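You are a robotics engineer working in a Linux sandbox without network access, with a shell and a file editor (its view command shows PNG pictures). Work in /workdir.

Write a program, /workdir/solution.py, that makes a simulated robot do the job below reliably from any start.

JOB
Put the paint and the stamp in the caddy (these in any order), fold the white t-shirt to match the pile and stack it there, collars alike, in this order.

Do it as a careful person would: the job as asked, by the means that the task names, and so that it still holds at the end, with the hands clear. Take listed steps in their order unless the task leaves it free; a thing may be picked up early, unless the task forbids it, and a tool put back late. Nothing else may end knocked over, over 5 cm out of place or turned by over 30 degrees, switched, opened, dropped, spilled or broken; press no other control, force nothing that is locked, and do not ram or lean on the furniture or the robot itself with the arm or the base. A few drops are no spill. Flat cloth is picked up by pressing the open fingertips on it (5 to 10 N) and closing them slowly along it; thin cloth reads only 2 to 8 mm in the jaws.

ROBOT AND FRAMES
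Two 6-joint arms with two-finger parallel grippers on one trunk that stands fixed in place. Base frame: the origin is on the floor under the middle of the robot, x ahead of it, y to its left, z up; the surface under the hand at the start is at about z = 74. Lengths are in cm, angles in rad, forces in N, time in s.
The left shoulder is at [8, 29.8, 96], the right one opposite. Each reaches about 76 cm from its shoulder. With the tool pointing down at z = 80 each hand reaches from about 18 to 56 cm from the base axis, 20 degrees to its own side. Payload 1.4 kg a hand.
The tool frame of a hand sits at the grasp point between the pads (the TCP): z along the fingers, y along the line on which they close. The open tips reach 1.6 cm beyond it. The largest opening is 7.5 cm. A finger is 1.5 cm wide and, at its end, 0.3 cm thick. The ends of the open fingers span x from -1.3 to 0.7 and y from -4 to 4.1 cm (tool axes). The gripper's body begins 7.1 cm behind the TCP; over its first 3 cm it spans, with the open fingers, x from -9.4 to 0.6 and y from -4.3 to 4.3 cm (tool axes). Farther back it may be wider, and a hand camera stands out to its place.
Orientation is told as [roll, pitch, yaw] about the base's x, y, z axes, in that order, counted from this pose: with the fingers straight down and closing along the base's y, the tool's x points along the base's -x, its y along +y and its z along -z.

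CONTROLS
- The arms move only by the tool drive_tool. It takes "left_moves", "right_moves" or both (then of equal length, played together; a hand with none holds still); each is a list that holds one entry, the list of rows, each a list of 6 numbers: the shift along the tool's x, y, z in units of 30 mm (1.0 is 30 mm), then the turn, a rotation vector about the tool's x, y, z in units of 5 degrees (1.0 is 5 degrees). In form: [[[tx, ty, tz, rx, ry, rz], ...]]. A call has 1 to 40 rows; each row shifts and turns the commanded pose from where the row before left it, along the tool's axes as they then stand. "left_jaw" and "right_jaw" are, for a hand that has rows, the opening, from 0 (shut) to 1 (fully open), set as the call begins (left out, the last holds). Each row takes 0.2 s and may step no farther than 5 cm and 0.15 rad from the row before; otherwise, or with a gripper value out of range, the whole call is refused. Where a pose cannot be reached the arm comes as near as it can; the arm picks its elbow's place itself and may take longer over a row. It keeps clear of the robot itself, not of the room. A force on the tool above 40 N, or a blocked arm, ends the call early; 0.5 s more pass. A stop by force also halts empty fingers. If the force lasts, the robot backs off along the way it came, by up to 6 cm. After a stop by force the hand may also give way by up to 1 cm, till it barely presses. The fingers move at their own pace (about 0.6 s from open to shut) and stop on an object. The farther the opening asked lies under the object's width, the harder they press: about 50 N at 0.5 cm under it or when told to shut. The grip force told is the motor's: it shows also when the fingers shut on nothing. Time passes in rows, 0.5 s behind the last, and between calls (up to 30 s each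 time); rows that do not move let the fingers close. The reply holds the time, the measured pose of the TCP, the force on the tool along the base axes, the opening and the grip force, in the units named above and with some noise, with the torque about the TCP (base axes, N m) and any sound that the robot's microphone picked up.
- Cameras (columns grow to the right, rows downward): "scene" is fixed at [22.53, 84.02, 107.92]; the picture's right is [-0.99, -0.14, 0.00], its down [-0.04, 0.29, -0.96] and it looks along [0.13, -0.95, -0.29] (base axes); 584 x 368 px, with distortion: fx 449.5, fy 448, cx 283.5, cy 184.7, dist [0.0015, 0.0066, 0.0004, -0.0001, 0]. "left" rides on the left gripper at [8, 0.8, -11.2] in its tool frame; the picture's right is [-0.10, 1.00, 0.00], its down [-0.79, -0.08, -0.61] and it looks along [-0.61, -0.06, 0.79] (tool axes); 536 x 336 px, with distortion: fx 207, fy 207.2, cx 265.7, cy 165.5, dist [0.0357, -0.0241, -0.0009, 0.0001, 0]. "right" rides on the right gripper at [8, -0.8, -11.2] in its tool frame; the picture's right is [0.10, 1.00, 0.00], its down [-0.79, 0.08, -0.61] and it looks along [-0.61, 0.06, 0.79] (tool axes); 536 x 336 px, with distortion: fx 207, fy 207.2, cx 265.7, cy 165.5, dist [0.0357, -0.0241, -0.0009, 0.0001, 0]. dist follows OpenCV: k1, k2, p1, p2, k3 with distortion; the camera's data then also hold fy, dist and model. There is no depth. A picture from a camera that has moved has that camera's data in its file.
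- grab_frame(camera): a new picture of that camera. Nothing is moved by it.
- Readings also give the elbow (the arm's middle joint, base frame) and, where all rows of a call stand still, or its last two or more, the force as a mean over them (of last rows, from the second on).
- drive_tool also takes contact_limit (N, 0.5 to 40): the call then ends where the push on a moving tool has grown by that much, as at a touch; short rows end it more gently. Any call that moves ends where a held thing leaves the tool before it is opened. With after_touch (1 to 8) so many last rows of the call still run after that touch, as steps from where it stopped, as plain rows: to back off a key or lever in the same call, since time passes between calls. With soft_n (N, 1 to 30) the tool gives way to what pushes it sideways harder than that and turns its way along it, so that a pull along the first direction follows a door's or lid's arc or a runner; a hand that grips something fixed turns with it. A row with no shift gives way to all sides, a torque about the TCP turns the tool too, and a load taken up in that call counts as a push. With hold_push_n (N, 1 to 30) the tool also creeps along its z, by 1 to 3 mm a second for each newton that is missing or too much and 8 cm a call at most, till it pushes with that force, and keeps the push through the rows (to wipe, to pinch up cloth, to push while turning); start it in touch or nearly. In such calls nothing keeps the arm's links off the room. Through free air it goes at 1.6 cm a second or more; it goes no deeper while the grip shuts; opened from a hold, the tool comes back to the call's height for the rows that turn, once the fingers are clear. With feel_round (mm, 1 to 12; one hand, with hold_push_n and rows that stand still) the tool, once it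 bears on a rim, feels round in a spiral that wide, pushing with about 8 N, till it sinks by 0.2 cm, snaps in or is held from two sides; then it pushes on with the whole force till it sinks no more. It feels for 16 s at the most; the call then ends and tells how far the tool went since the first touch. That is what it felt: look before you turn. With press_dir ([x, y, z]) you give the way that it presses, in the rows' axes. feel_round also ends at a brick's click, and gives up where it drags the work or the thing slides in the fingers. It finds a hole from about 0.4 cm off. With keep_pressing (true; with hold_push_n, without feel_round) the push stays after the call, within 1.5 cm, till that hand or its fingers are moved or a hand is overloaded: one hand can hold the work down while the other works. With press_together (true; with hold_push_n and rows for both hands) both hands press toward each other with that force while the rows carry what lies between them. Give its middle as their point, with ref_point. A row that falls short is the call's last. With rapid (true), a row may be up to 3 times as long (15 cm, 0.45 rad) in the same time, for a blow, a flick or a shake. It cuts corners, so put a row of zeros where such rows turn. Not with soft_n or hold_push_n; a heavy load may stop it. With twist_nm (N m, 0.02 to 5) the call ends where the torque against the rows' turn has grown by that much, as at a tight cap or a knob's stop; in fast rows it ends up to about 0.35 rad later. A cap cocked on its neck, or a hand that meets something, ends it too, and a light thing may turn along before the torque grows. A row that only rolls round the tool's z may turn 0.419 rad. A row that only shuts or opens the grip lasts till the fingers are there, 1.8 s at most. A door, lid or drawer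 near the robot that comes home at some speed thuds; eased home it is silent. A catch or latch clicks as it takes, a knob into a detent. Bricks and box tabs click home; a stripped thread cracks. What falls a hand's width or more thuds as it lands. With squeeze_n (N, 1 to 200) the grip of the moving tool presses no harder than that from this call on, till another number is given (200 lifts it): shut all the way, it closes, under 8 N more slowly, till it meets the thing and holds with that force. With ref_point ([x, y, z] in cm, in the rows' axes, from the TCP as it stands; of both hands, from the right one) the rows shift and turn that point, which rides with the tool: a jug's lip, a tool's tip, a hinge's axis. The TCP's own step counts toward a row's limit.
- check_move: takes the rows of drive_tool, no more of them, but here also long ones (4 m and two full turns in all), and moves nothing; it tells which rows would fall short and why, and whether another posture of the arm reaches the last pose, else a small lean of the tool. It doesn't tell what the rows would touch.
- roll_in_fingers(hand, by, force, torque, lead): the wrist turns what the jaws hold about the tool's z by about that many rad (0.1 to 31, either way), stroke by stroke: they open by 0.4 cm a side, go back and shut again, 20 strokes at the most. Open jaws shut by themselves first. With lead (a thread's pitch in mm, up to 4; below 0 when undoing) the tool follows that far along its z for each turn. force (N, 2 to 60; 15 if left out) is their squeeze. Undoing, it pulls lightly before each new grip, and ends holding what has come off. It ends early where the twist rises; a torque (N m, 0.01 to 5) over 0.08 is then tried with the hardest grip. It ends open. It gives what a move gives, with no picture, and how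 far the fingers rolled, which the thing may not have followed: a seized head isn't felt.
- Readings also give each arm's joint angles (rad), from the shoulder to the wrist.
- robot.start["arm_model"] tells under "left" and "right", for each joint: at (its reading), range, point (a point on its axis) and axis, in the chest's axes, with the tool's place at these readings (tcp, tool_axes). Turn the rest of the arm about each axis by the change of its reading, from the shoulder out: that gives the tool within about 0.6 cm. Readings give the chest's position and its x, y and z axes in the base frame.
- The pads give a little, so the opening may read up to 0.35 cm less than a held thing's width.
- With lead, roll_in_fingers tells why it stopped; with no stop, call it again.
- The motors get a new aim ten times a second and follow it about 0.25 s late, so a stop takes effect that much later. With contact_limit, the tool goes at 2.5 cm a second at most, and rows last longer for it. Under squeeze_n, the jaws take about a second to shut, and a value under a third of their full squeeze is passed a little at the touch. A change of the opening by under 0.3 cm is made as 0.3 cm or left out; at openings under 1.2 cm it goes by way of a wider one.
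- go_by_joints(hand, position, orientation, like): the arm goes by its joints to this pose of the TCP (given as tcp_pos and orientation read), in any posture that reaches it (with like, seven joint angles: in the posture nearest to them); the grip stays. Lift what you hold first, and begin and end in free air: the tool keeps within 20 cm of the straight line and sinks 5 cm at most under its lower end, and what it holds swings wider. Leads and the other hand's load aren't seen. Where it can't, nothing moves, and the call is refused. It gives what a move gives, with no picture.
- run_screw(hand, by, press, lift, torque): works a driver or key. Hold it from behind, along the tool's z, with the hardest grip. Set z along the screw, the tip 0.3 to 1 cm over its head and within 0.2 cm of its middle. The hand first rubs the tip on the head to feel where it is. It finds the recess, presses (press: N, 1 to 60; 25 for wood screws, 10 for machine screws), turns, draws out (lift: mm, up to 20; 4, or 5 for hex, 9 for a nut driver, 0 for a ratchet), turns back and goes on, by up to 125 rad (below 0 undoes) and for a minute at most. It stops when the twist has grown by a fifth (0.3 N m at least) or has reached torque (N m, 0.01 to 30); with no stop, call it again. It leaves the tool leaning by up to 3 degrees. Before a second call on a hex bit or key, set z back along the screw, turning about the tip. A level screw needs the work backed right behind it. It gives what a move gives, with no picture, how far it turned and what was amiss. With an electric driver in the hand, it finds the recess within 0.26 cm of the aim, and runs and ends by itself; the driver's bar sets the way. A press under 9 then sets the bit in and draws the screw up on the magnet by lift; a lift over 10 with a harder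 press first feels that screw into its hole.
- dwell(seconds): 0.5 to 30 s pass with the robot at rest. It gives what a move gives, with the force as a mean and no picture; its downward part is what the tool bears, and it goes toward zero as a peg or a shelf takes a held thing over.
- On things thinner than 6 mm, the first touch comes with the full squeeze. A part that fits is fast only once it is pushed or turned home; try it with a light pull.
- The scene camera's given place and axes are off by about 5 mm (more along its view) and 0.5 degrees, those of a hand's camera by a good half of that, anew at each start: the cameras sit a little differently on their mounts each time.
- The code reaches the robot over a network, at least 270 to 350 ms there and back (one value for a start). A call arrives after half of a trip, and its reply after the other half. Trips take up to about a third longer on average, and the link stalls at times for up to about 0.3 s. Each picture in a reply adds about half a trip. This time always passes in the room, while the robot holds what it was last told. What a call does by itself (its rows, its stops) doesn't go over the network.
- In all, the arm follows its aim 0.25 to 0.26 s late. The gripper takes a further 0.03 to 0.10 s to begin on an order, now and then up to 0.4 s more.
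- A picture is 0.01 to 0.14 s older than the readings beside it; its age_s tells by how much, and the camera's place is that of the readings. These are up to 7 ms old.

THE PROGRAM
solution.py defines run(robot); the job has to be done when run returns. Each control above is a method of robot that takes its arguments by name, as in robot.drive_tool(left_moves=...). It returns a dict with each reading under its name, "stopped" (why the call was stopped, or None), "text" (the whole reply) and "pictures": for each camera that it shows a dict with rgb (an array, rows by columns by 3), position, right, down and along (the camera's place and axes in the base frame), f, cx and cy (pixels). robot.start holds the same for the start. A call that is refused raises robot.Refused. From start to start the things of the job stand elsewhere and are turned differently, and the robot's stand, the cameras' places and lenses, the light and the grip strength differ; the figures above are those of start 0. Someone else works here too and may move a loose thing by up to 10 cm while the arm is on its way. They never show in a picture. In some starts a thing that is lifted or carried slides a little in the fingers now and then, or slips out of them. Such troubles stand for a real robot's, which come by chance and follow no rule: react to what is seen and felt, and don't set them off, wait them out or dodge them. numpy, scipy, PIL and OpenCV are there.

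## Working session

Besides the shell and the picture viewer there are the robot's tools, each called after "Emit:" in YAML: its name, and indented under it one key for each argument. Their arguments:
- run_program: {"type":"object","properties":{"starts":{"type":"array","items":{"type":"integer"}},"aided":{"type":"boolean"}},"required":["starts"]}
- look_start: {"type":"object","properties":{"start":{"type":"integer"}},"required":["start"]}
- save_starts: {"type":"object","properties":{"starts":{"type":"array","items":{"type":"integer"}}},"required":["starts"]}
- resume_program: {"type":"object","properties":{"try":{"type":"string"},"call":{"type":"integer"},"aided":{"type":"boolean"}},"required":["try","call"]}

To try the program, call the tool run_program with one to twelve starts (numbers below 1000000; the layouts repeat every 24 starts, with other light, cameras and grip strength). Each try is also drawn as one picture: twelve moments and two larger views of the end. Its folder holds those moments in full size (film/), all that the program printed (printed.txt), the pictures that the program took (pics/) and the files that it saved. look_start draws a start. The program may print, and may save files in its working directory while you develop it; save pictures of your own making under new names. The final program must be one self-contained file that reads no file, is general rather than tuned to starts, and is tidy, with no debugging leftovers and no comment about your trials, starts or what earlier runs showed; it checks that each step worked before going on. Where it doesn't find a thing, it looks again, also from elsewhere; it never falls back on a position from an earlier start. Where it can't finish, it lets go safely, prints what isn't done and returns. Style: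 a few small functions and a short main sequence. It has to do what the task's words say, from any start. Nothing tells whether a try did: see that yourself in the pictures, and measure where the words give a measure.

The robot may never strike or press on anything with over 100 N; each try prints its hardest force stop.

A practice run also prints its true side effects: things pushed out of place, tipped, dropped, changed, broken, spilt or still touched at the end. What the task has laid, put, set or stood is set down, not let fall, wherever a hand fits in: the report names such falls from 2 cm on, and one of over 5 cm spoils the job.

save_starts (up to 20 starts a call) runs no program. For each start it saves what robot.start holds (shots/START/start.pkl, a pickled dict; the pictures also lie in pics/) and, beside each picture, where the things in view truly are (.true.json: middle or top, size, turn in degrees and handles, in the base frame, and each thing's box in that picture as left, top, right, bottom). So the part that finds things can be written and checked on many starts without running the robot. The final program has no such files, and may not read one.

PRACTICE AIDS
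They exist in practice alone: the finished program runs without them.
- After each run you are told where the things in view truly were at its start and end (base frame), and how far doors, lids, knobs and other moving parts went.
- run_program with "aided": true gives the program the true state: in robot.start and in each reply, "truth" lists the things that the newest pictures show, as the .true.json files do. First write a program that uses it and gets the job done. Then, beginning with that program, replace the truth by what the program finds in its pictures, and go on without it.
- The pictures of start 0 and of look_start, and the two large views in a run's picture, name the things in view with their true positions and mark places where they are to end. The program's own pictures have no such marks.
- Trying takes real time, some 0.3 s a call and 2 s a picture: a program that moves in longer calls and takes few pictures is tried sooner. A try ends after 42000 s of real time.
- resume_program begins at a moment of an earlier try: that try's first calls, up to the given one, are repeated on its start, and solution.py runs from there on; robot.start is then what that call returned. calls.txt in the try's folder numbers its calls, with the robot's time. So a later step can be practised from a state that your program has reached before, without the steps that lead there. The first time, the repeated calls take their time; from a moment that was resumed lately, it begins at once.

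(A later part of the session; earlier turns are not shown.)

```bash
cd /workdir/dev; cat p7_cloth.py p8_shirt.py p9_plan.py
```

```text
# ---------------------------------------------------------------- handling cloth

STIFFNESS = np.array([9000.0, 9000.0, 3000.0])


def tips_at(xy, height, R):
    """The pose that has the lowest point of the shut fingertips at a height over a place."""
    return at(xy, height + 0.8 * abs(R[2, 0])) - R @ [-0.3, 0, TIP], R


def tips(rig, hand):
    p, R = rig.pose(hand)
    return p + R @ [-0.3, 0, TIP] - (TABLE + 0.8 * abs(R[2, 0])) * UP


def ground(rig, xy):
    """The height of what lies under a place: the pile or the table."""
    return PILE.height * (np.abs(rig.things[PILE].site.local(xy)) < [11.3, 9.3]).all()


def pressed(hand, pose, force):
    """The aim at which the soft joints push straight down with a force at a read pose."""
    q = joints(hand, *pose)[0]
    links, R = chain(hand, q)
    levers = (pose[0] - links[:3])[:, :2] @ way(q[0])
    bent, bent_axes = chain(hand, q + np.r_[0, force * levers / STIFFNESS, 0, 0])
    return pose[0] + bent[-1] - links[-1], bent_axes @ R.T @ pose[1]


def pinch_options(rig, hand, xy, yaw, leeway):
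    """Cost and pose of pinches with level fingertips at a yaw or, less gladly, its opposite, give or take a leeway."""
    options = []
    for off, back in product(np.linspace(-leeway, leeway, 1 + 2 * int(leeway / 0.24)), (0, np.pi)):
        twist = abs(wrap(yaw + back + off - azimuth(hand, xy)))
        options += [(0.01 * twist + 0.04 * (back + abs(off) + abs(tilt - 0.3)),
                     tips_at(xy, ground(rig, xy) + 2, attitude(yaw + back + off, tilt)))
                    for tilt in np.arange(-0.48, 0.85, 0.12) if twist < 2.2]
    return options


def plan_corners(rig, corners, hands=HANDS):
    """For each hand the place and tool axes of the best pinch at corners (place, heading), and the room that it leaves."""
    plans = []
    for order in permutations(hands, len(corners)):
        options = {h: pinch_options(rig, h, xy, easier_yaw(h, xy, xy, yaw, 0)[0], 1.0) for h, (xy, yaw) in zip(order, corners)}
        poses, room = choose(rig, options, 4.0)
        plans.append(({h: (xy, poses[h][1]) for h, (xy, yaw) in zip(order, corners)}, room))
    return max(plans, key=lambda plan: plan[1])


def plan_line(rig, places, goals, yaw):
    """The same for a line with a place for each hand, with the wrists set for carrying it to goals."""
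    turned = bearing_of(goals) - bearing_of(places)
    poses, room = choose(rig, {h: pinch_options(rig, h, xy, easier_yaw(h, xy, goals[h], yaw, turned)[0], 0.3)
                               for h, xy in places.items()}, 4.5)
    return {h: (xy, poses[h][1]) for h, xy in places.items()}, room


def bearing_of(places):
    """The heading of the line from the right hand's place to the left one's, counted from straight across."""
    line = places["left"] - places["right"]
    return np.arctan2(-line[..., 0], line[..., 1])


def easier_yaw(hand, start, end, yaw, turned):
    """Of a yaw and its opposite, the one that twists a wrist less on a way along which it is turned; and how much."""
    change = turned - azimuth(hand, end) + azimuth(hand, start)
    midway = wrap(2 * (yaw - azimuth(hand, start)) + change) / 2
    return azimuth(hand, start) + midway - change / 2, abs(midway) + abs(change) / 2


def expect(rig, places, within):
    for hand, place in places.items():
        if np.linalg.norm(tips(rig, hand) - place) > within:
            raise Missed(f"the {hand} hand fell short")


def press_on(rig, spots, width, force=6.0):
    """Set open fingertips down; spots hold a place and tool axes for each hand."""
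    def poses(height):
        return {h: tips_at(xy, ground(rig, xy) + height, R) for h, (xy, R) in spots.items()}

    idle = {h: parked(h) for h in HANDS if h not in spots and not holding(rig, h)}
    rig.travel(poses(3.5) | idle, jaws={h: width for h in spots})
    expect(rig, {h: [*xy, ground(rig, xy) + 3.5] for h, (xy, R) in spots.items()}, 2.5)
    rig.move({h: [pose] for h, pose in poses(2).items()}, step=2.5)
    touch = {h: rig.as_read(h, pose) for h, pose in poses(0).items()}
    rig.drive({h: [between(rig.aim[h], p, 0.5), p] + [pressed(h, p, force * k / 3) for k in (1, 2, 3)]
               for h, p in touch.items()}, pressing=True)


def pinch(rig, spots, width=3.5):
    """Press open fingertips on cloth, shut them and lift a little; a hand that comes up empty presses again, harder."""
    for force in (6.0, 9.0):
        press_on(rig, spots, width, force)
        rig.grip({h: 0 for h in spots}, rows=1)
        rig.move({h: [tips_at(xy, ground(rig, xy) + 2.5, R)] for h, (xy, R) in spots.items()}, step=1.2,
                 jaws={h: 0 for h in spots})
        spots = {h: spot for h, spot in spots.items() if not holding(rig, h)}
        if not spots:
            return
    raise Missed("a pinch is empty")


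def holding(rig, hand):
    return 0.1 < rig.opening(hand) < 2.0


def span(rig):
    return np.linalg.norm(tips(rig, "left") - tips(rig, "right"))


def twist_of(hand, pose):
    """How far a tool is turned about its own axis from its arm's heading."""
    across = perp(way(azimuth(hand, pose[0]))) @ (pose[1] @ DOWN)[:2]
    return float(np.arctan2(across[0], across[1]))


def carrying_options(hand, point, twist, lean):
    """Cost and pose of ways to have the fingertips at a point (x, y, height), leaning outward as wished."""
    bearing = azimuth(hand, point)
    return [(0.03 * abs(tilt - lean) + 0.15 * abs(roll),
             tips_at(point, point[2], turn(np.r_[way(bearing), 0] * roll) @ attitude(bearing + twist, tilt, bearing)))
            for tilt in np.arange(-0.6, 1.9, 0.1) for roll in (0, -0.3, 0.3)]


def sweep(rig, paths, yaws=None, lean=0.3, step=3.5, within=5.0, **options):
    """Carry what the hands hold along paths of (x, y, height), in step, turning them to some yaws on the way."""
    paths = {h: np.vstack([tips(rig, h), path]) for h, path in paths.items()}
    lengths = np.max([np.linalg.norm(np.diff(path, axis=0), axis=1) for path in paths.values()], 0)
    marks = np.r_[0, np.cumsum(lengths)]
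    first = {h: twist_of(h, rig.pose(h)) for h in paths}
    last = {h: np.clip(wrap(yaws[h] - azimuth(h, paths[h][-1])) if yaws else first[h], -1.8, 1.8) for h in paths}
    stops = []
    for s in np.concatenate([np.linspace(a, b, 2 + int((b - a) / 12))[1:] for a, b in zip(marks, marks[1:])]):
        poses, room = choose(rig, {h: carrying_options(h, [np.interp(s, marks, c) for c in path.T],
                                                       first[h] + s / marks[-1] * (last[h] - first[h]), lean)
                                   for h, path in paths.items()}, 2.0)
        stops.append(poses)
        if room < 0.03: log('   stop', room, len(poses) > 1 and apart(poses), *[p[0] for p in poses.values()]) #DEV
    rig.move({h: [poses[h] for poses in stops] for h in paths}, step=step, swing=0.14, **options)
    expect(rig, {h: path[-1] for h, path in paths.items()}, within)
    if not all(holding(rig, h) for h in paths):
        raise Missed("the cloth has slipped out")


def lay(rig, site, half, path, yaws=None, **options):
    """Carry the line of cloth between the hands till it lies across a site, and along a path of (ahead, height) there."""
    now = {h: tips(rig, h) for h in HANDS}
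    first, turned = bearing_of(now), bearing_of(site.ends(0, half)) - bearing_of(now)
    start, goal = (now["left"] + now["right"]) / 2, np.r_[site(path[0][0], 0), path[0][1]]
    stops = []
    for share in np.linspace(0, 1, 2 + int(max(abs(turned) / 0.4, np.linalg.norm(goal - start) / 15)))[1:]:
        middle = start + [share, share, share ** 0.5 if goal[2] > start[2] else share] * (goal - start)
        width = span(rig) / 2 + share ** 0.5 * (abs(half) - span(rig) / 2)
        stops.append((Site(middle[:2], first + share * turned).ends(0, width), middle[2]))
    stops += [(site.ends(ahead, half), height) for ahead, height in path[1:]]
    yaws = yaws or {h: twist_of(h, rig.pose(h)) + azimuth(h, now[h]) + turned for h in HANDS}
    sweep(rig, {h: [(*places[h], height) for places, height in stops] for h in HANDS}, yaws, pressing=True, **options)


def let_go(rig, hands, width=3.5):
    rig.grip({h: width for h in hands}, rows=1, squeeze_n=200)
    rig.move({h: [raised(h, rig.pose(h), min(rig.pose(h)[0][2] + rise, TABLE + 50)) for rise in (2, 8)] for h in hands})


# ---------------------------------------------------------------- seeing the shirt

class Sight:
    """The shirt from above."""

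    def __init__(self, rig, views, near, height=0.5):
        self.views, self.grid = views, Grid(np.array(near[:2]) - 42, np.array(near[:2]) + 42, 0.25)
        self.hues, self.seen = from_above(views, self.grid, height)
        self.on_table = rig.table.grid.value(rig.table.inside, self.grid.xy) > 0.3
        cloth = self.grid.opened(white(self.hues) & (self.seen > 0) & self.on_table, 0.5)
        self.mask = ndimage.binary_fill_holes(largest(self.grid.closed(cloth, 0.75)))
        self.cells = self.grid.xy[self.mask]
        self.area = len(self.cells) * self.grid.cell ** 2
        self.middle = self.cells.mean(0) if self.area else np.array(near[:2])

    def blind_spot(self):
        """The middle of the largest patch on or beside the shirt that no picture shows well."""
        blind = (self.grid.distance(self.mask) < 2) & (self.seen < 0.011) & self.on_table & (self.grid.xy[..., 0] > 18)
        blind = largest(blind)
        return self.grid.xy[blind].mean(0) if blind.sum() * self.grid.cell ** 2 > 3 else None

    def corner(self, direction, near=None, inset=1.9):
        """Where to pinch the corner that sticks out farthest in a direction, and the heading in which it points."""
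        cells = self.cells if near is None else self.cells[np.linalg.norm(self.cells - near, axis=1) < 8]
        if not len(cells):
            raise Missed("no cloth where it was expected")
        tip = cells[cells @ direction > (cells @ direction).max() - 0.3].mean(0)
        outward = unit(tip - self.cells[np.linalg.norm(self.cells - tip, axis=1) < 4.5].mean(0))
        return tip - inset * outward, heading(outward)

    def sharpness(self, xy):
        """The share of the surroundings of a place that isn't cloth."""
        return 1 - (np.linalg.norm(self.cells - xy, axis=1) < 5).sum() * self.grid.cell ** 2 / (25 * np.pi)

    def extent(self, site, aside):
        """From where to where ahead the shirt reaches, along a line that runs to the side of a site."""
        ahead, beside = site.local(self.cells).T
        ahead = ahead[abs(beside - aside) < 0.6]
        return (ahead.min(), ahead.max()) if len(ahead) else (0.0, 0.0)


def see_shirt(rig, near, height=0.5):
    """Take pictures until the whole shirt has been seen."""
    views, spot = [], near
    for twist in (0.0, 0.0, 0.7, -0.7, 0.0, 1.2, -1.2):
        hand = nearer(spot)
        pose = vantage(rig, hand, spot, 36, twist)
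        if pose is not None:
            rig.travel({hand: pose, other(hand): parked(other(hand))}, jaws={hand: 7.5})
            views.append(rig.look(hand))
        sight = Sight(rig, views, near, height)
        spot = sight.blind_spot()
        if spot is None:
            break
    return sight


def find_shirt(rig):
    """See the shirt where it was left, or else look for it all over the table."""
    for _ in range(3):
        near, sight = rig.shirt, see_shirt(rig, rig.shirt)
        rig.shirt = sight.middle if sight.area > 120 else largest_white(rig, tour(rig)).mean(0)
        if sight.area > 120 and np.linalg.norm(sight.middle - near) < 16:
            return sight
    raise Failed("the shirt was not found")


def largest_white(rig, views):
    """The places of the table that the largest white thing covers."""
    grid = rig.table.grid
    hues, seen = from_above(views, grid, 2)
    cells = grid.xy[largest(grid.opened(white(hues) & (seen > 0) & (rig.table.inside > 1), 1.5))]
    if not len(cells):
        raise Failed("the shirt was not found")
    return cells


# The shirt's outline when it lies open: along it from its hem, and across it.
HALF_SHIRT = np.array([(0, 15.6), (13, 15.6), (26, 15.6), (24, 20.5), (33, 24), (38, 15.6), (42, 6)])
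SHIRT = np.vstack([HALF_SHIRT, HALF_SHIRT[::-1] * [1, -1]])
CUFFS = SHIRT[[4, -5]]


class Lie:
    """How the shirt lies: the one fold of its outline that looks most like its silhouette."""

    def __init__(self, sight):
        self.sight = sight
        cut, raster = Grid((-2, -26), (45, 26), 0.5), Grid((0.7, -33), (48, 33), 1.5).xy.reshape(-1, 2)
        corners = ((SHIRT - cut.low) / cut.cell).astype(np.int32)
        cloth = cv2.fillPoly(np.zeros(cut.xy.shape[:2]), [corners[:, ::-1]], 1)
        folds = [Site([21, 0] + d * way(a), a) for a in np.arange(0, np.pi, np.pi / 24) for d in np.arange(-26, 27, 2.0)]
        shapes = np.array([np.maximum(*[cut.value(cloth, fold(side * raster[:, :1], raster[:, 1:])) for side in (1, -1)])
                           for fold in folds])
        hull = cv2.approxPolyDP(cv2.convexHull(sight.cells.astype(np.float32)), 1.2, True)[:, 0].astype(float)
        sides = [Site(a, heading(perp(b - a))) for a, b in zip(hull, np.roll(hull, -1, 0)) if np.linalg.norm(b - a) > 6]
        edges = [Site(side(0, side.local(sight.middle)[1] + slide), side.angle)
                 for side in sides for slide in np.arange(-12, 13, 1.5)]
        shared = shapes @ np.array([sight.grid.value(sight.mask, edge(raster[:, :1], raster[:, 1:])) for edge in edges]).T
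        likeness = shared / (shapes.sum(1)[:, None] + sight.area / 1.5 ** 2 - shared)
        i, j = np.unravel_index(np.argmax(likeness), likeness.shape)
        self.fold, self.edge, self.likeness = folds[i], edges[j], likeness[i, j]
        self.face_up = len(printed(sight.grid, sight.hues, sight.mask)) * sight.grid.cell ** 2 > 4
        chest, cuffs = self.place(np.array([(27.0, 0), (24, 0)])), self.place(CUFFS)
        across = perp(unit(cuffs[0] - cuffs[1]))
        self.upward = across * np.sign(across @ (chest[0] - chest[1]))

    def place(self, points):
        """Where points of the outline lie on the table."""
        local = self.fold.local(points)
        return self.edge(abs(local[:, :1]), local[:, 1:])

    def cuffs(self):
        """Where to pinch the ends of both sleeves; None unless both stick out."""
        cuffs = self.place(CUFFS)
        if self.likeness < 0.85 or np.linalg.norm(cuffs[0] - cuffs[1]) < 38:
            return None
        spots = [self.sight.corner(unit(cuff - cuffs.mean(0)), cuff) for cuff in cuffs]
        return spots if min(self.sight.sharpness(xy) for xy, _ in spots) > 0.3 else None

    def body(self):
        """A frame at the middle of the hem that faces the collar; None unless it lies open and even."""
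        hem, chest = self.place(np.array([(2.0, 0), (22, 0)]))
        site, levels = Site(hem, heading(chest - hem)), np.arange(3, 20, 2.0)
        for _ in range(3):
            site = Site(site(np.median([self.sight.extent(site, b)[0] for b in range(-12, 13, 3)]), 0), site.angle)
            sides = np.array([self.sight.extent(Site(site.origin, site.angle + np.pi / 2), -a) for a in levels])
            slope, offset = np.polyfit(levels, sides.mean(1), 1)
            site = Site(site(0, offset), site.angle + np.arctan(slope))
        widths, hems = np.diff(sides)[:, 0], [self.sight.extent(site, b)[0] for b in (-12, -6, 0, 6, 12)]
        even = np.abs(widths - 31).max() < 2.8 and np.ptp(hems) < 3 and self.sight.extent(site, 0)[1] > 29
        return site if even and self.likeness > 0.85 and self.upward @ site.ahead > 0.9 else None


# ---------------------------------------------------------------- choosing where to work

def off_shelf(xy):
    x, y = xy[..., 0] - 16, abs(xy[..., 1]) - 43.5
    return np.hypot(np.maximum(x, 0), np.maximum(y, 0)) + np.minimum(np.maximum(x, y), 0)


class Space:
    """By how many cm places on the table are free, or within the reach of a hand."""

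    def __init__(self, rig, without=(), also=()):
        self.grid, self.inside = rig.table.grid, rig.table.inside
        posts = [p for name, p in rig.obstacles.items() if name not in without] + [thing.posts() for thing in also]
        posts = np.vstack([np.zeros(4)] + posts)
        distance, nearest = cKDTree(posts[:, :2]).query(self.grid.xy)
        self.clear = distance - posts[nearest, 2]
        self.open = np.minimum.reduce([self.inside, self.clear - 1, off_shelf(self.grid.xy) - 2])

    def free(self, xy):
        return self.grid.value(self.open + 30, xy) - 30

    def reach(self, hand, xy, height=0.0, yaw=None):
        """For fingertips at a height; a pinch whose yaw is set can't lean as far outward."""
        radius, farthest = np.linalg.norm(xy - BASE[hand][:2], axis=-1), np.interp(height, [0, 8, 45, 60], [64, 72, 71, 61])
        if yaw is not None:
            farthest = np.minimum(farthest, 55 + 18 * abs(np.cos(yaw - azimuth(hand, xy))))
        margins = [farthest - radius, radius - 18, off_shelf(xy) - 7]
        return np.minimum.reduce(margins + [self.grid.value(self.clear, xy) - 5] * (height < 12))

    def both(self, places, height=0.0, yaw=None):
        """For both hands at once, whose arms, seen from above, have to stay apart."""
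        left, right = ([BASE[h][:2] + share * (places[h] - BASE[h][:2]) for share in (0.4, 0.6, 0.8, 1)] for h in HANDS)
        return np.min([np.linalg.norm(a - b, axis=-1) - 8 for a in left for b in right]
                      + [20 * (2.0 - abs(bearing_of(places)))] + [self.reach(h, places[h], height, yaw) for h in HANDS], 0)

    def either_way(self, a, b, yaw=None):
        """For a pinch at two places, by whichever hands do it better."""
        return np.maximum(*[self.both(dict(zip(HANDS, pair)), 0, yaw) for pair in ((a, b), (b, a))])

    def best(self, margins, angles=np.arange(36) * np.pi / 18, cost=lambda sites: 0):
        """The site that leaves the widest margins, and how tight it is (over 1: too tight somewhere)."""
        x, y, angle = np.meshgrid(np.arange(10, 78, 2.0), np.arange(-74, 62, 2.0), angles)
        sites = Site(np.column_stack([x.ravel(), y.ravel()]), angle.ravel())
        tightness = np.exp(-np.clip(margins(sites), -60, 60) / 2.5).sum(0) + cost(sites)
        k = np.argmin(tightness)
        self.least = np.array(margins(Site(sites.origin[k:k + 1], sites.angle[k:k + 1])))[:, 0] #DEV
        return Site(sites.origin[k], sites.angle[k]), tightness[k]


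def route(space, thing, goal):
    """A thing at seven places on its way to a goal; the way keeps clear of everything else, with a bend at the fourth."""
    stops, posts = np.vstack([goal.xy, space.grid.xy[::4, ::4].reshape(-1, 2)]), thing.posts()
    costs = 0.02 * np.linalg.norm(stops - goal.xy, axis=1)
    for end in (thing.xy, goal.xy):
        places = end + np.linspace(0, 1, 9)[:, None, None] * (stops - end)
        overlap = (posts[:, 2] - space.free(places[..., None, :] + posts[:, :2] - thing.xy)).max(-1)
        costs = costs + np.linalg.norm(stops - end, axis=1) * (1 + 0.5 * np.maximum(overlap, 0).mean(0))
    bend = stops[np.argmin(costs)]
    places = np.vstack([np.linspace(thing.xy, bend, 4), np.linspace(bend, goal.xy, 4)[1:]])
    gone = np.cumsum(np.r_[0, np.linalg.norm(np.diff(places, axis=0), axis=1) + 1e-6])
    return [Thing(thing.kind, [*xy, thing.yaw + s / gone[-1] * wrap(goal.yaw - thing.yaw)]) for xy, s in zip(places, gone)]


TRAIL = 36.0


def trail_site(rig, hand):
    """Where one hand can draw the hanging shirt out along the table, and the other pinch its tail."""
    space, picker = Space(rig), other(hand)
    return space.best(lambda s: [space.reach(hand, s(0, 0), 56), space.reach(hand, s(TRAIL, 0), 20)]
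                      + [space.both({hand: s(TRAIL, 0), picker: s(a, 0)}, 20) - 6 for a in (4, 12)]
                      + [space.reach(picker, s(a, 0)) - 3 for a in (2, 12)]
                      + [space.free(s(a, b)) for a, b in ((-3, 0), (10, 10), (10, -10), (TRAIL, 8), (TRAIL, -8))])[0]


class Drape:
    """A way to lay cloth out behind the line between the hands; its outline and the next pinches count from that line."""

    def __init__(self, width, length, outline, pinches=(), yaw=None):
        self.width, self.length, self.pinches, self.yaw = width, length, pinches, yaw
        self.outline = [(a, side * b) for a, b in outline for side in (1, -1)]
        self.path = [(-length - 6, length + 4), (4 - length, length - 6), (-5, 3), (0, 1)]

    def margins(self, space, s, side):
        """Side is 1 if the left hand is on the left of the way that the hands go, else -1."""
        yaw = None if self.yaw is None else s.angle + self.yaw
        return ([space.both(s.ends(a, side * self.width / 2), height) for a, height in (self.path[0], (0, 0))]
                + [space.free(s(*point)) for point in self.outline + [(-self.length - 5, -10), (-self.length - 5, 10)]]
                + [space.either_way(s(*a), s(*b), yaw) for a, b in self.pinches])

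    def site(self, space, side):
        return space.best(lambda s: self.margins(space, s, side))


CREASE = 20.7
BY_DIAGONAL = Drape(49, 31, [(0, 26), (-15, 20), (-31, 13), (-15, 5)], [((0, 25), (-30, -12)), ((0, -25), (-30, 12))])
BY_SLEEVES = Drape(46, 34, [(0, 24), (-9, 21), (-20, 16), (-33, 16), (5, 6), (-15, 5)], [((-12, 14), (-12, -14))], np.pi / 2)
BY_MIDDLE = Drape(29, 21, [(0, 16), (-3, 20), (-12, 24), (-21, 16), (-11, 6)])

# The last fold: the hands hold the halved shirt along a line beside its middle, and go (outward, height) over the pile.
FOLD_LINE = 7.3
ZIGZAG = [(-1, 32), (-21, 10), (-12, 8), (-4, 3), (0, 1)]


class Stacking:
    """How the shirt gets on the pile: on which side it is held (1: its left), and which hand has the collar end (1: left)."""

    def __init__(self, side, collar):
        self.side, self.collar, self.half = side, collar, -10.0 * side * collar

    def rim(self, pile):
        """The frame, facing outward, of the line on the pile at which the hands end."""
        return Site(pile(-0.5, 7.0 * self.side), pile.angle + self.side * np.pi / 2)

    def line(self, crease):
        """The places of the hands on a shirt that was halved at a site."""
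        return {h: crease(-11 - 10 * k * self.collar, -FOLD_LINE * self.side) for h, k in zip(HANDS, (1, -1))}

    def place_pile(self, space, pile):
        """Choose the nearest place for the pile at which both hands get over it."""
        def margins(s):
            return ([space.both(self.rim(s).ends(a, self.half), PILE.height + z) for a, z in (ZIGZAG[0], ZIGZAG[1], ZIGZAG[-1])]
                    + [space.free(s(a, b)) + 1 for a in (-11, 11) for b in (-9, 9)] + [space.reach("right", s.origin) - 4])

        site, tightness = space.best(margins, [pile.yaw], lambda s: 0.1 * np.linalg.norm(s.origin - pile.xy, axis=1))
        self.pile = Thing(PILE, [*site.origin, pile.yaw])
        return tightness

    def place_shirt(self, space, side):
        """Choose where to halve the shirt, so that the hands can take it from there to the pile."""
        def margins(s):
            line, goals = self.line(s), self.rim(self.pile.site).ends(0, self.half)
            twists = [easier_yaw(h, line[h], goals[h], s.angle + np.pi / 2, bearing_of(goals) - bearing_of(line))[1] for h in HANDS]
            return BY_MIDDLE.margins(space, s, side) + [space.both(line, 0, s.angle + np.pi / 2), 10 * (2.3 - np.maximum(*twists))]

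        self.crease, tightness = space.best(margins)
        return tightness


def plan_stacking(rig, side):
    """The best way to the pile for a shirt that is halved with the left hand on one side or the other."""
    pile, space, plans = rig.things[PILE], Space(rig, without=["pile"]), []
    for plan in (Stacking(*signs) for signs in product((1, -1), repeat=2)):
        tightness = plan.place_pile(space, pile)
        plan.passed = route(space, pile, plan.pile)
        plan.dev = [tightness, space.least.min()] #DEV
        free = Space(rig, also=plan.passed)
        plans.append((tightness + plan.place_shirt(free, side), plan))
        plan.dev += [plans[-1][0] - tightness, free.least.min(), free.least.argmin(), plan.passed[3].xy] #DEV
    rig.dev = plans #DEV
    return min(plans, key=lambda option: option[0])[1]
```

```bash
cd /workdir/dev; cat pa_move.py pb_fold.py pc_main.py
```

```text
# ---------------------------------------------------------------- moving the caddy and the pile aside, and back

LOAD = ("caddy", "stamp", "paint")


def parking(rig):
    """A place at which the caddy is out of the way of the folding."""
    caddy, used = rig.things[CADDY], []
    with rig.ignoring(*LOAD, "shirt"):
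        for side in (1, -1):
            plan, cuffs = plan_stacking(rig, side), BY_SLEEVES.site(Space(rig), side)[0]
            used += [cuffs(*p) for p in BY_SLEEVES.outline] + [plan.crease(*p) for p in BY_MIDDLE.outline]
            used += [post[:2] for pile in plan.passed for post in pile.posts()]
    space, used, options = Space(rig, without=LOAD), cKDTree(used), []
    if used.query(caddy.xy)[0] > 14:
        return caddy
    for hand in HANDS:
        site, tightness = space.best(lambda s: [used.query(s.origin)[0] - 15, space.free(s.origin) - 7, space.reach(hand, s.origin) - 8],
                                     [0.0], lambda s: 0.04 * np.linalg.norm(s.origin - caddy.xy, axis=1))
        yaw = caddy.yaw + azimuth(hand, site.origin) - azimuth(hand, caddy.xy)
        options.append((tightness + np.exp(-space.reach(hand, caddy.xy)), Thing(CADDY, [*site.origin, yaw])))
    return min(options, key=lambda option: option[0])[1]


def plan_slide(rig, thing, goal, holds, height, width, moving):
    """The hand and the poses that slide a thing to a goal with the most room, by one of some holds (ahead, aside, yaw)."""
    way_there, plans = route(Space(rig, without=moving), thing, goal), []
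    for hand, (ahead, aside, yaw), tilt in product(HANDS, holds, np.arange(-0.1, 0.75, 0.1)):
        poses = [tips_at(t.site(ahead, aside), height, attitude(t.yaw + yaw, tilt)) for t in way_there]
        with rig.ignoring(*moving):
            room = min(rig.room(hand, pose, width) for pose in poses[::3])
        with rig.ignoring(thing.kind.name):
            room_at_start = rig.room(hand, poses[0], width)
        effort = 0.02 * (abs(tilt - 0.2) + abs(twist_of(hand, poses[3])) + 0.3 * abs(ahead))
        plans.append((3 * min(room, 0.1) + min(room_at_start, 0.05) - effort, hand, poses))
    log('plan_slide', *[(round(p[0], 2), p[1], p[2][0][0], p[2][0][1][:, 2], p[2][3][0], p[2][-1][0]) for p in [max(plans, key=lambda plan: plan[0])]]) #DEV
    return max(plans, key=lambda plan: plan[0])[1:]


def slide_caddy(rig, goal):
    """Take the caddy by the middle of a long wall and slide it, till it stands at a goal."""
    for _ in range(4):
        caddy = rig.things[CADDY]
        if caddy.near(goal, 2.5, 0.25):
            return
        hand, poses = plan_slide(rig, caddy, goal, list(product((-1.5, 0, 1.5), (-4.15, 4.15), (0, np.pi))), 1.8, 2.6, LOAD)
        p, R = poses[0]
        rig.travel({hand: (p + 10 * UP, R), other(hand): parked(other(hand))}, jaws={hand: 2.6})
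        rig.settle({hand: (p + 10 * UP, R)})
        if rig.move({hand: [(p + 3 * UP, R), (p, R)]}, step=1.5):
            rig.grip({hand: 0}, rows=4, squeeze_n=15)
            rig.move({hand: [(q + 0.2 * UP, Q) for q, Q in poses[1:]]}, step=1.5, swing=0.06)
        rig.grip({hand: 2.6}, squeeze_n=200)
        p, R = rig.pose(hand)
        rig.move({hand: [raised(hand, (p, R), p[2] + rise) for rise in (4, 11)]}, step=2)
        see_caddy(rig, goal)
    raise Failed("the caddy could not be moved")


def see_caddy(rig, expected):
    """Find the caddy, whose ends look alike, and what is in it."""
    caddy = locate(rig, CADDY, expected.xy)
    rig.note(Thing(CADDY, [*caddy.xy, expected.yaw + wrap(2 * (caddy.yaw - expected.yaw)) / 2]))
    for kind in (STAMP, PAINT):
        locate(rig, kind, caddy.xy)


def drag_pile(rig, goal):
    """Press on the bare pile and draw it along, till it lies at a goal."""
    for _ in range(4):
        pile = rig.things[PILE]
        if pile.near(goal, 2.0, 0.2):
            return
        beyond = Thing(PILE, [*(goal.xy + 1.2 * unit(goal.xy - pile.xy)), goal.yaw])
        hand, poses = plan_slide(rig, pile, beyond, [(0, 0, k * np.pi / 6) for k in range(12)], PILE.height, 7.5, ["pile"])
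        press_on(rig, {hand: (pile.xy, poses[0][1])}, 7.5)
        rows = [between(a, b, share) for a, b in zip(poses, poses[1:]) for share in np.linspace(0, 1, 1 + rows_for(a, b, 1.3, 0.1))[1:]]
        rig.drive({hand: [pressed(hand, rig.as_read(hand, pose), 6.0) for pose in rows]}, pressing=True)
        rig.aim[hand] = rig.read(hand)
        let_go(rig, [hand], 7.5)
        locate(rig, PILE, goal.xy)
    raise Failed("the pile could not be moved")


def strokes(stack, shift, turned):
    """Pushes on the sides of the stack that help to shift and turn it: the side's frame, where to touch it and the stroke."""
    for k in range(4):
        side, (depth, width) = Site(stack.xy, stack.yaw + k * np.pi / 2), (11.0, 9.0)[::(-1) ** k]
        slant = np.clip(wrap(heading(shift) - side.angle), -0.45, 0.45)
        length = min(shift @ way(side.angle + slant), 10.0)
        if length > 0.7:
            lever = np.clip(110 * turned / length, -5, 5)
            aside = np.clip(-(lever + depth * np.sin(slant)) / np.cos(slant), 3.5 - width, width - 3.5)
            yield side, side(-depth, aside), length * way(side.angle + slant)


def push_stack(rig, stack, shift, turned):
    """One push with shut fingertips low on the stack's side, the fingers leaning away from it; returns the stroke."""
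    plans = []
    for side, touch, stroke in strokes(stack, shift, turned):
        for hand, askew, lean in product(HANDS, np.linspace(-1.6, 1.6, 9), (0.3, 0.15, 0.0)):
            R = attitude(side.angle + np.pi + askew, lean + 0.3 * abs(np.sin(askew)), side.angle)
            poses = [tips_at(xy, 0.8, R) for xy in (touch - 3.5 * side.ahead, touch - side.ahead, touch + stroke - 0.3 * side.ahead)]
            with rig.ignoring("pile"):
                room = min(rig.room(hand, pose, 0.0) for pose in poses[::2])
            gain = 1 - np.linalg.norm(shift - stroke) / np.linalg.norm(shift)
            plans.append((gain + 20 * min(room, 0.03) + min(room, 0.1) + 0.3 * lean - 0.02 * abs(askew), hand, poses, stroke))
    _, hand, (start, touch, end), stroke = max(plans, key=lambda plan: plan[0])
    log('push', round(_, 2), hand, touch[0], touch[1][:, 2], 'stroke', stroke, 'shift', shift, 'turn', round(turned, 2)) #DEV
    rig.travel({hand: raised(hand, start, TABLE + 13), other(hand): parked(other(hand))}, jaws={hand: 0})
    rig.move({hand: [start]}, step=2.5)
    rig.settle({hand: start}, 0.4)
    rig.move({hand: [touch, end]}, step=1.3)
    back = end[0] + start[0] - touch[0], end[1]
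    rig.move({hand: [back, raised(hand, back, TABLE + 13)]})
    return stroke


def see_stack(rig, expected):
    for twists in ((0.0,), (-0.7, 0.7), (-1.3, 0, 1.3)):
        stack = find(look_at(rig, expected.xy, twists), STACK, rig.table, expected)
        log('see_stack', stack and (stack.xy, round(np.degrees(stack.yaw)), stack.misfit), 'TRUE', [(t['centre'], t['yaw'] + 90) for t in rig.robot.truth or [] if 'yellow' in t['name']]) #DEV
        if stack and stack.misfit < 0.8:
            return rig.note(stack)
    raise Failed("the pile was not found again")


def resting_place(home):
    """The pile's old place, or one so near it that it will do, at which the shirt on it stays off the robot's shelf."""
    def cost(place):
        room = off_shelf(Thing(STACK, [*home.xy, home.yaw] + place).posts()[:, :2]).min() - 2.6
        return np.linalg.norm(place[:2]) + 10 * abs(place[2]) - 5 * min(room, 0)

    places = [np.r_[r * way(a), yaw] for r in np.arange(0, 3.7, 0.6) for a in np.arange(0, 6.2, 0.3) for yaw in (-0.2, 0, 0.2)]
    return Thing(STACK, [*home.xy, home.yaw] + min(places, key=cost))


def push_home(rig, home):
    """Push the pile, with the shirt on it, back to where it lay."""
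    pile, rest, space = rig.things[PILE], resting_place(home), Space(rig, without=["pile"])
    stack = see_stack(rig, Thing(STACK, [*pile.xy, pile.yaw]))
    goal = Thing(STACK, [*(rest.xy + stack.xy - pile.xy), rest.yaw + stack.yaw - pile.yaw])
    for _ in range(24):
        if stack.near(goal, min(4.6 - np.linalg.norm(rest.xy - home.xy), 2.5), 0.28):
            return
        bend = route(space, stack, goal)[3].xy
        shift = (bend if np.linalg.norm(bend - stack.xy) > 3 else goal.xy) - stack.xy
        stroke = push_stack(rig, stack, shift, wrap(goal.yaw - stack.yaw))
        stack = see_stack(rig, Thing(STACK, [*(stack.xy + stroke), stack.yaw]))
    raise Failed("the pile is not back in its place")


# ---------------------------------------------------------------- opening the shirt out

def put_down(rig):
    """Lay down what cloth the hands hold, let go and take them away."""
    carrying = [h for h in HANDS if holding(rig, h) and tips(rig, h)[2] > 8][:1]
    for hand in sorted(HANDS, key=carrying.count):
        if hand in carrying:
            site = trail_site(rig, hand)
            rig.shirt = site(15, 0)
            with suppress(Missed):
                sweep(rig, {hand: [(*site(4, 0), 48), (*site(26, 0), 3)]})
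        let_go(rig, [hand])
        rig.travel({hand: parked(hand)})


def take_corner(rig, sight, attempt):
    """Pinch a corner of the shirt that sticks out and is easy to reach; return the hand that has it."""
    corners = [sight.corner(way(attempt + k * np.pi / 3)) for k in range(6)]
    plans = [(*plan_corners(rig, [corner]), sight.sharpness(corner[0])) for corner in corners]
    spots = max(plans, key=lambda plan: 5 * min(plan[1], 0.08) + plan[2])[0]
    pinch(rig, spots)
    return next(iter(spots))


def take_tail(rig, hand):
    """Lift the shirt by one hand and draw it out; the other hand pinches what hung lowest.  Returns how far apart they hold it."""
    site, picker, views = trail_site(rig, hand), other(hand), []
    rig.shirt = near = site(8, 0)
    rig.travel({picker: parked(picker)}, jaws={picker: 7.5})
    sweep(rig, {hand: [(*(tips(rig, hand)[:2] + site.origin) / 2, 45), (*site.origin, 57)]}, {hand: azimuth(hand, site.origin)}, hold=2)
    sweep(rig, {hand: [(*near, 50), (*site(TRAIL, 0), 57 - TRAIL)]})
    for _ in range(3):
        poses = [pose for twist in (0, 0.6, -0.6, 1.2, -1.2) if (pose := vantage(rig, picker, near, twist=twist))]
        if not poses:
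            raise Missed("the shirt's tail is out of sight")
        rig.travel({picker: max(poses, key=lambda pose: min(6, apart({picker: pose, hand: rig.pose(hand)})))})
        views.append(rig.look(picker))
        tail, before = Sight(rig, views, near).corner(-site.ahead), near
        near = tail[0]
        if np.linalg.norm(near - before) < 7:
            break
    length = np.linalg.norm(near - tips(rig, hand)[:2]) + tips(rig, hand)[2]
    log('LENGTH', length) #DEV
    pinch(rig, plan_corners(rig, [tail], [picker])[0])
    return length


def spread(rig, drape, sides):
    """Hang the shirt between the hands, widen them till it is taut, and lay it out."""
    space = Space(rig)
    (site, _), side = min(((drape.site(space, side), side) for side in sides), key=lambda option: option[0][1])
    log('spread', site.origin, round(site.angle, 2), side, _) #DEV
    rig.shirt = site(-drape.length / 2, 0)
    yaws = {h: easier_yaw(h, xy, xy, heading(unit(xy - site.origin) + site.ahead), 0)[0] for h, xy in site.ends(0, 20 * side).items()}
    for width in np.arange(np.clip(span(rig), drape.width - 10, drape.width - 6), 58, 3.5):
        lay(rig, site, side * width / 2, drape.path[:1], yaws, within=9)
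        log('gap', width, span(rig)) #DEV
        if width - span(rig) > 2.6:
            break
    lay(rig, site, side * (span(rig) + 0.5) / 2, drape.path[1:], yaws)
    let_go(rig, HANDS)


def lay_by_diagonal(rig, sight, attempt):
    """From any heap to a shirt that lies folded once: what hangs lowest, twice over, are a sleeve and the far hem corner."""
    hand = take_corner(rig, sight, attempt)
    for enough in (47, 40, 0):
        if take_tail(rig, hand) > enough:
            break
        let_go(rig, [hand])
        hand = other(hand)
    spread(rig, BY_DIAGONAL, (1, -1))


def lay_by_sleeves(rig, lie, spots):
    """Take both sleeves and lay the shirt out with its face up."""
    facing = np.sign(perp(lie.upward) @ (spots["left"][0] - spots["right"][0]))
    pinch(rig, spots)
    spread(rig, BY_SLEEVES, [facing if lie.face_up else -facing])


def open_out(rig):
    """Handle the shirt till it lies open with its face up; return its sight and its frame."""
    by_sleeves = 0
    for attempt in range(16):
        sight = find_shirt(rig)
        lie = Lie(sight)
        body, cuffs = lie.body(), lie.cuffs()
        spots, room = plan_corners(rig, cuffs) if cuffs else (None, -1)
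        log('LIE', attempt, round(lie.likeness, 2), 'face', lie.face_up, 'body', bool(body), 'cuffs', bool(cuffs), round(room, 2)); draw(rig, sight, f'o{rig.robot.n}', cuffs or ()) #DEV
        if body and lie.face_up and Space(rig).either_way(body(CREASE, 14), body(CREASE, -14), body.angle + np.pi / 2) > -3:
            return sight, body
        by_sleeves = by_sleeves + 1 if room > -0.02 and by_sleeves < 4 else 0
        try:
            if by_sleeves:
                lay_by_sleeves(rig, lie, spots)
            else:
                lay_by_diagonal(rig, sight, attempt)
        except Missed as trouble: #DEV
            log('MISSED', trouble); put_down(rig) #DEV
        except Missed:
            put_down(rig)
    raise Failed("the shirt could not be opened out")


# ---------------------------------------------------------------- folding and stacking

def lift_line(rig, places, pull, path):
    """Raise the pinched line, pulled a little taut, along a path of (shift, height); return half its length."""
    middle = (places["left"] + places["right"]) / 2
    sweep(rig, {h: [(*(xy + pull * unit(xy - middle) + shift), height) for shift, height in path] for h, xy in places.items()},
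          lean=0.1, pressing=True)
    return np.linalg.norm(places["left"] - middle) + pull


def fold_in_half(rig, sight, body):
    """Pinch a ridge across the open shirt and lay it down with the chest on top; return the plan for the rest."""
    across, space = Site(body(CREASE, 0), body.angle + np.pi / 2), Space(rig)
    low, high = sight.extent(across, 1.5)
    ends = {facing: dict(zip(HANDS, [across(high - 1.3, 0), across(low + 1.3, 0)][::facing])) for facing in (1, -1)}
    side = -max(ends, key=lambda facing: space.both(ends[facing], 0, across.angle))
    plan = plan_stacking(rig, side)
    log('PLAN side', side, 'held', plan.side, 'collar', plan.collar, 'pile', plan.pile.xy, 'crease', plan.crease.origin, plan.crease.angle, plan.dev) #DEV
    pinch(rig, plan_line(rig, ends[-side], plan.crease.ends(0, 14 * side), across.angle)[0], 3.6)
    half = side * lift_line(rig, ends[-side], 0.6, [(0, 13), (0, 25)])
    rig.shirt = plan.crease(-11, 0)
    lay(rig, plan.crease, half, BY_MIDDLE.path[:1], lean=0.1, hold=3)
    lay(rig, plan.crease, half, BY_MIDDLE.path[1:], lean=0.1, step=2.5)
    let_go(rig, HANDS, 2.4)
    return plan


def fold_line(rig, plan):
    """Look at the halved shirt; return the places at which the hands take it for the last fold."""
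    sight, site, asides = see_shirt(rig, rig.shirt, 1.0), plan.crease, np.arange(-11, 12, 2.0)
    for _ in range(2):
        slope, offset = np.polyfit(asides, [sight.extent(site, b)[1] for b in asides], 1)
        site = Site(site(offset, 0), site.angle - np.arctan(slope))
        edges = sight.extent(Site(site.origin, site.angle + np.pi / 2), 2)
        site = Site(site(0, np.mean(edges)), site.angle)
    depths, mark = [-sight.extent(site, b)[0] for b in (-7, 0, 7)], printed(sight.grid, sight.hues, sight.mask)
    aside = -FOLD_LINE * plan.side
    ends = [site(ahead, aside) for ahead in sight.extent(site, aside) + np.array([1.0, -1.0])]
    log('HALVED', site.origin, site.angle, 'depths', np.array(depths), 'edges', np.array(edges), 'print', len(mark), len(mark) and site.local(mark.mean(0)), 'area', sight.area); draw(rig, sight, f'h{rig.robot.n}', [(e, site.angle + np.pi / 2) for e in ends]) #DEV
    if min(depths) < 19.5 or max(depths) > 24.5 or len(mark) < 50:
        raise Missed("the halves don't lie on each other")
    return dict(zip(HANDS, ends[::plan.collar]))


def fold_onto_pile(rig, plan, places):
    """Lift the halved shirt along a line beside its middle, and lay it on the pile so that both sides go under."""
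    rim, line = plan.rim(rig.things[PILE].site), Site(np.zeros(2), bearing_of(places))
    outward = line.ahead * np.sign(plan.half)
    spots, room = plan_line(rig, places, rim.ends(0, plan.half), line.angle)
    log('fold pinch', room) #DEV
    pinch(rig, spots, 4.6)
    half = np.sign(plan.half) * lift_line(rig, places, 0.3, [(-6 * outward, 16), (0, 31), (0, 37)])
    path, rig.shirt = np.array(ZIGZAG) + [0, PILE.height], rig.things[PILE].xy
    lay(rig, rim, half, path[:1], lean=0.1, hold=5)
    film(rig) #DEV
    lay(rig, rim, half, path[1:2], lean=0.1, step=3)
    film(rig) #DEV
    with rig.ignoring("pile"):
        lay(rig, rim, half, path[2:], lean=0.1, step=2.5)
    film(rig) #DEV
    let_go(rig, HANDS, 2.6)


def lies_neatly(rig):
    """Whether the shirt covers the pile evenly, in its size and with its print showing in the middle."""
    pile = rig.things[PILE]
    sight = Sight(rig, look_at(rig, pile.xy), pile.xy, PILE.height + 1.5)
    if sight.area < 250:
        return False
    local, mark = pile.site.local(sight.cells), printed(sight.grid, sight.hues, sight.mask)
    low, high = np.percentile(local, (2, 98), axis=0) / 0.96
    log('PACKET', low, high, 'out', low - local.min(0), local.max(0) - high, 'print', len(mark), len(mark) and pile.site.local(mark.mean(0)), 'area', sight.area, 'pile', pile.xy, pile.yaw); draw(rig, sight, f'k{rig.robot.n}'); film(rig) #DEV
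    return True


def clear_pile(rig, home):
    """Take the shirt off the pile if it lies there, and draw the pile out of the way again."""
    sight = find_shirt(rig)
    if any(ground(rig, xy) for xy in sight.cells[::50]):
        with suppress(Missed):
            hand = take_corner(rig, sight, 0)
            sweep(rig, {hand: [(*tips(rig, hand)[:2], 45)]})
        put_down(rig)
    locate(rig, PILE, rig.things[PILE].xy)
    drag_pile(rig, home)


def fold_and_stack(rig, home):
    """Fold the shirt onto the pile, which is drawn within the reach of both hands for it."""
    del rig.obstacles["shirt"]
    for tries_left in (3, 2, 1, 0):
        try:
            plan = fold_in_half(rig, *open_out(rig))
            places = fold_line(rig, plan)
            drag_pile(rig, plan.pile)
            fold_onto_pile(rig, plan, places)
            if lies_neatly(rig):
                return
        except Missed as trouble: #DEV
            log('MISSED', trouble); put_down(rig) #DEV
        except Missed:
            put_down(rig)
        if tries_left and not rig.things[PILE].near(home, 2.0, 0.2):
            clear_pile(rig, home)
    raise Failed("the shirt is not folded neatly on the pile")


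# ---------------------------------------------------------------- the job

def make_room(rig):
    slide_caddy(rig, parking(rig))


def return_pile(rig, home):
    if not rig.things[PILE].near(home, 3.0, 0.25):
        (push_home if ground(rig, rig.shirt) else drag_pile)(rig, home)


def return_caddy(rig, home):
    see_caddy(rig, rig.things[CADDY])
    slide_caddy(rig, home)
    stow(rig)


def done(rig, step, *arguments):
    """Take a step; if it can't be done, say so and let go safely."""
    try:
        step(rig, *arguments)
        return True
    except (Failed, Missed, rig.robot.Refused) as trouble:
        print(f"Not done ({step.__name__}): {trouble}")
        put_down(rig)
        return False


def run(robot):
    robot = Spy(robot) #DEV
    rig = Rig(robot)
    robot.rig = rig #DEV
    if done(rig, take_stock) and done(rig, stow):
        pile, caddy = rig.things[PILE], rig.things[CADDY]
        rig.homes = pile, caddy; save('stowed', (rig, [], None)) #DEV
        done(rig, make_room)
        done(rig, fold_and_stack, pile)
        done(rig, return_pile, pile)
        done(rig, return_caddy, caddy)
    else:
        print("Not done: the shirt is not folded")
    rig.travel({h: parked(h) for h in HANDS}, jaws={h: 7.5 for h in HANDS})
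```

```bash
cd /workdir/dev; cat devtools.py x0_begin.py x1_util.py x2_fold.py; cat mo.py; ls ../runs | tr '\n' ' '
```

```text
# ---- development only
import time as _time, pickle as _pickle, builtins as _b, os as _os
np.set_printoptions(precision=2, suppress=True, linewidth=200)
def log(*a):
    with open('log.txt','a') as f: _b.print(*a,file=f)
class Spy:
    def __init__(s,robot):
        s._r=robot; s.start=robot.start; s.Refused=robot.Refused; s.n=0; s.t0=_time.time(); s.truth=robot.start.get('truth'); s.rig=None; s.tag=''; s.piles=[]; s.last=None
    def __getattr__(s,name):
        def f(**kw):
            r=getattr(s._r,name)(**kw); s.n+=1
            if r.get('truth'):
                s.truth=r['truth']; s.piles=[t for t in s.truth if 'yellow' in t['name'] and t['centre'][2]>76] or s.piles; s.last=next((t for t in s.truth if t['name'].startswith('white')),s.last)
            if 'left_tcp_pos' in r:
                hs=[h for h in HANDS if h+'_moves' in kw] or HANDS
                extra=[l[:170] for l in r['text'].split('\n') if not l.startswith(('left_','right_','t:','chest','left joints','right joints'))]
                def P(h):
                    R=Rotation.from_euler('xyz',r[h+'_orientation']).as_matrix()@DOWN
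                    return corrected(h,(np.array(r[h+'_tcp_pos']),R),s.rig.error[h])[0] if s.rig else 0
                import inspect
                who='/'.join(fr.function for fr in inspect.stack(0)[1:7][::-1] if fr.function not in('drive','run','<module>','f','_run_code','_run_module_as_main'))
                log(f"#{s.n} t={r['t']} w={_time.time()-s.t0:.0f} {who[-40:]}",*[f"| {h[0]} {P(h)} F{r[h+'_force']} o{r[h+'_opening']} g{r[h+'_gripper_force']}" for h in hs],*extra)
            return r
        return f
    def shirt(s):
        return s.last
def _strip(o):
    import copy
    return o
def save(name,obj):
    class P(_pickle.Pickler):
        def persistent_id(s,o):
            return 'robot' if isinstance(o,Spy) else 'K'+next(k for k in('PAINT','STAMP','CADDY','PILE','STACK') if globals()[k] is o) if isinstance(o,Kind) else None
        def reducer_override(s,o):
            if type(o).__module__==Rig.__module__ and not isinstance(o,type) and hasattr(o,'__dict__') and type(o).__name__ in globals():
                d=dict(o.__dict__)
                if isinstance(o,View):
                    for k in('shade','rgb','clear','known_hues'): d.pop(k)
                if isinstance(o,Rig): d['now']={k:v for k,v in d['now'].items() if k!='pictures'}; d.pop('dev',None)
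                if isinstance(o,Grid): d['shape']=d.pop('xy').shape[:2]
                if isinstance(o,Table): d['inside']=d['inside'].astype('f2')
                return (dict,(),None,None,iter(list(d.items())+[('__cls__',type(o).__name__)]))
            return NotImplemented
    try:
        with open(name+'.pkl','wb') as f: P(f).dump(obj)
    except Exception as e: log('SAVE FAILED',name,repr(e)[:200])
def load(path,robot=None):
    class U(_pickle.Unpickler):
        def persistent_load(s,pid): return robot if pid=='robot' else globals()[pid[1:]]
    memo={}; views=[]
    def fix(o):
        if id(o) in memo: return memo[id(o)]
        if isinstance(o,dict) and '__cls__' in o:
            c=globals()[o['__cls__']]; n=c.__new__(c); memo[id(o)]=n
            n.__dict__.update({k:fix(v) for k,v in o.items() if k!='__cls__'})
            if c is View: views.append(n)
            if c is Grid and 'shape' in o: n.xy=n.low+n.cell*np.stack(np.meshgrid(*map(np.arange,n.shape),indexing='ij'),-1)
            if c is Table: n.inside=n.inside.astype(float)
            return n
        if isinstance(o,dict): return {k:fix(v) for k,v in o.items()}
        if isinstance(o,(list,tuple)): return type(o)(fix(v) for v in o)
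        return o
    raw=U(open(path,'rb')).load(); out=fix(raw)
    for v in views:
        rgb=np.asarray(v.lens['rgb'],np.float32)+4; v.shade=np.log(rgb.mean(2)); v.rgb=cv2.GaussianBlur(rgb,(0,0),0.8); v.clear=v.unhidden(); v.known_hues=None
    return out
def show(hues,seen=None):
    """hue raster -> BGR picture with x up, y left"""
    r,b,l=np.moveaxis(hues,-1,0); c=np.stack([b+0.1,0*r,r+0.36],-1); c=np.exp(c-c.max(-1,keepdims=True)+l[...,None]+5.2)
    im=np.clip(c*1.15,0,255).astype('u1')
    if seen is not None: im[seen<=0]=0
    return np.ascontiguousarray(im[::-1,::-1])
def topx(grid,xy):
    i,j=(np.asarray(xy)[:2]-grid.low)/grid.cell; H,W=grid.xy.shape[:2]
    return int(round(W-1-j)),int(round(H-1-i))
def gridlines(im,grid,step=10):
    hi=grid.xy[-1,-1]
    for x in np.arange(np.ceil(grid.low[0]/step)*step,hi[0],step):
        for y in np.arange(np.ceil(grid.low[1]/step)*step,hi[1],step):
            cv2.circle(im,topx(grid,(x,y)),1,(0,0,0),-1)
        cv2.putText(im,f'{x:.0f}',(0,topx(grid,(x,0))[1]+4),0,.35,(0,255,0))
    for y in np.arange(np.ceil(grid.low[1]/step)*step,hi[1],step): cv2.putText(im,f'{y:.0f}',(topx(grid,(0,y))[0]-8,im.shape[0]-3),0,.35,(0,255,0))
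    return im
def snap(rig,cam,name):
    cv2.imwrite(name+'.png',rig.robot.grab_frame(camera=cam)['pictures'][cam]['rgb'][:,:,::-1])

_look=Rig.look
def _look2(rig,hand):
    v=_look(rig,hand); _os.makedirs('v',exist_ok=True); save(f'v/{rig.robot.n:03d}',v); return v
Rig.look=_look2

def variant(): return int(_os.getcwd().split('start')[-1])//24

def draw(rig,sh,name,spots=()):
    g=sh.grid; im=gridlines(show(sh.hues,sh.seen),g); t=rig.robot.shirt()
    if t:
        for k,p in enumerate(t['own_corners']+[t['neck']]): cv2.putText(im,'hHsSn'[k],np.array(topx(g,p))+[-3,3],0,.35,(255,0,0))
        log('TRUTH',name,t['own_corners'],t['neck'],t['lies_open'],t['top_z'],'area',sh.area,{k:v for k,v in t.items() if k not in('name','centre','corners','top_z','own_corners','lies_open','neck','box')})
    for xy,yaw in spots: cv2.line(im,topx(g,xy+1.75*perp(way(yaw))),topx(g,xy-1.75*perp(way(yaw))),(0,0,255),1)
    cv2.imwrite(name+'.png',im); save(name,(rig,sh.views,t)); return t
def named(t): return {k:np.array(p[:2]) for k,p in zip('hHsSn',t['own_corners']+[t['neck']])}
def resumed(robot,path):
    robot=Spy(robot); rig,views,t=load('/workdir/runs/'+path+'.pkl',robot); robot.rig=rig; robot.last=t
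    rig.now=robot.start; rig.aim={h:rig.read(h) for h in HANDS}
    if not hasattr(rig,'mounts'): rig.mounts={'left':np.array([8,.8,-11.2]),'right':np.array([8,-.8,-11.2])}
    return rig,views,t
def queue():
    import json
    q=json.load(open('/workdir/dev/queue.json'))
    if 'dry' not in _os.getcwd(): json.dump(q[1:],open('/workdir/dev/queue.json','w'))
    log('PARAMS',q[0]); return q[0]
def film(rig):
    snap(rig,'scene',f's{rig.robot.n}'); t=rig.robot.shirt(); log('FILM',t and (t['own_corners'],t['neck'],t['top_z']))
import cv2,glob,sys,re,numpy as np
# mo.py cols scale glob... : pictures in call order, cropped round their middle
n=int(sys.argv[1]); s=float(sys.argv[2]); T=[]
for g in sys.argv[3:]:
    for f in sorted(glob.glob('/workdir/runs/'+g),key=lambda f:(f.split('/')[3],int(re.findall(r'\d+',f.split('/')[-1])[0]))):
        im=cv2.imread(f)
        if im.shape[0]==im.shape[1]: im=im[28:-28,28:-28].copy()
        cv2.putText(im,f.split('start')[1][:-4],(3,14),0,.5,(255,255,255),1); T.append(im)
T+=[0*T[0]]*(-len(T)%n)
cv2.imwrite('/workdir/dev/v.png',cv2.resize(np.vstack([np.hstack(T[i:i+n]) for i in range(0,len(T),n)]),None,fx=s,fy=s,interpolation=cv2.INTER_AREA))
002_start1 004_start0 005_start0 006_start0 006_start12 006_start18 006_start20 007_start0 007_start1 007_start17 007_start18 007_start19 007_start4 008_start0 008_start19 008_start21 008_start22 008_start3 008_start5 008_start7 009_start0 009_start1 009_start12 009_start17 009_start18 009_start19 009_start21 009_start22 009_start3 009_start4 009_start5 009_start7 010_start112 010_start136 010_start16 010_start160 010_start184 010_start40 010_start64 010_start88 011_start112 011_start136 011_start16 011_start160 011_start184 011_start40 011_start64 011_start88 012_start112 012_start136 012_start16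 012_start160 012_start40 012_start64 012_start88 013_start112 013_start136 013_start16 013_start160 013_start184 013_start208 013_start232 013_start256 013_start280 013_start40 013_start64 013_start88 014_start280 015_start232 016_start280 017_start280 018_start232 019_start112 019_start136 019_start160 019_start40 019_start64 019_start88 020_start112 020_start136 020_start160 020_start40 020_start64 020_start88 021_start232 022_start232 023_start232 024_start232 025_start119 025_start143 025_start23 025_start47 025_start71 025_start95 026_start232 027_start232 028_start232 029_start232 030_start232 031_start26 031_start27 031_start30 031_start32 031_start33 031_start34 031_start35 031_start37 031_start38 031_start39 031_start44 031_start46 032_start26 032_start27 032_start30 032_start32 032_start33 032_start34 032_start35 032_start37 032_start38 032_start39 032_start44 032_start46 
```

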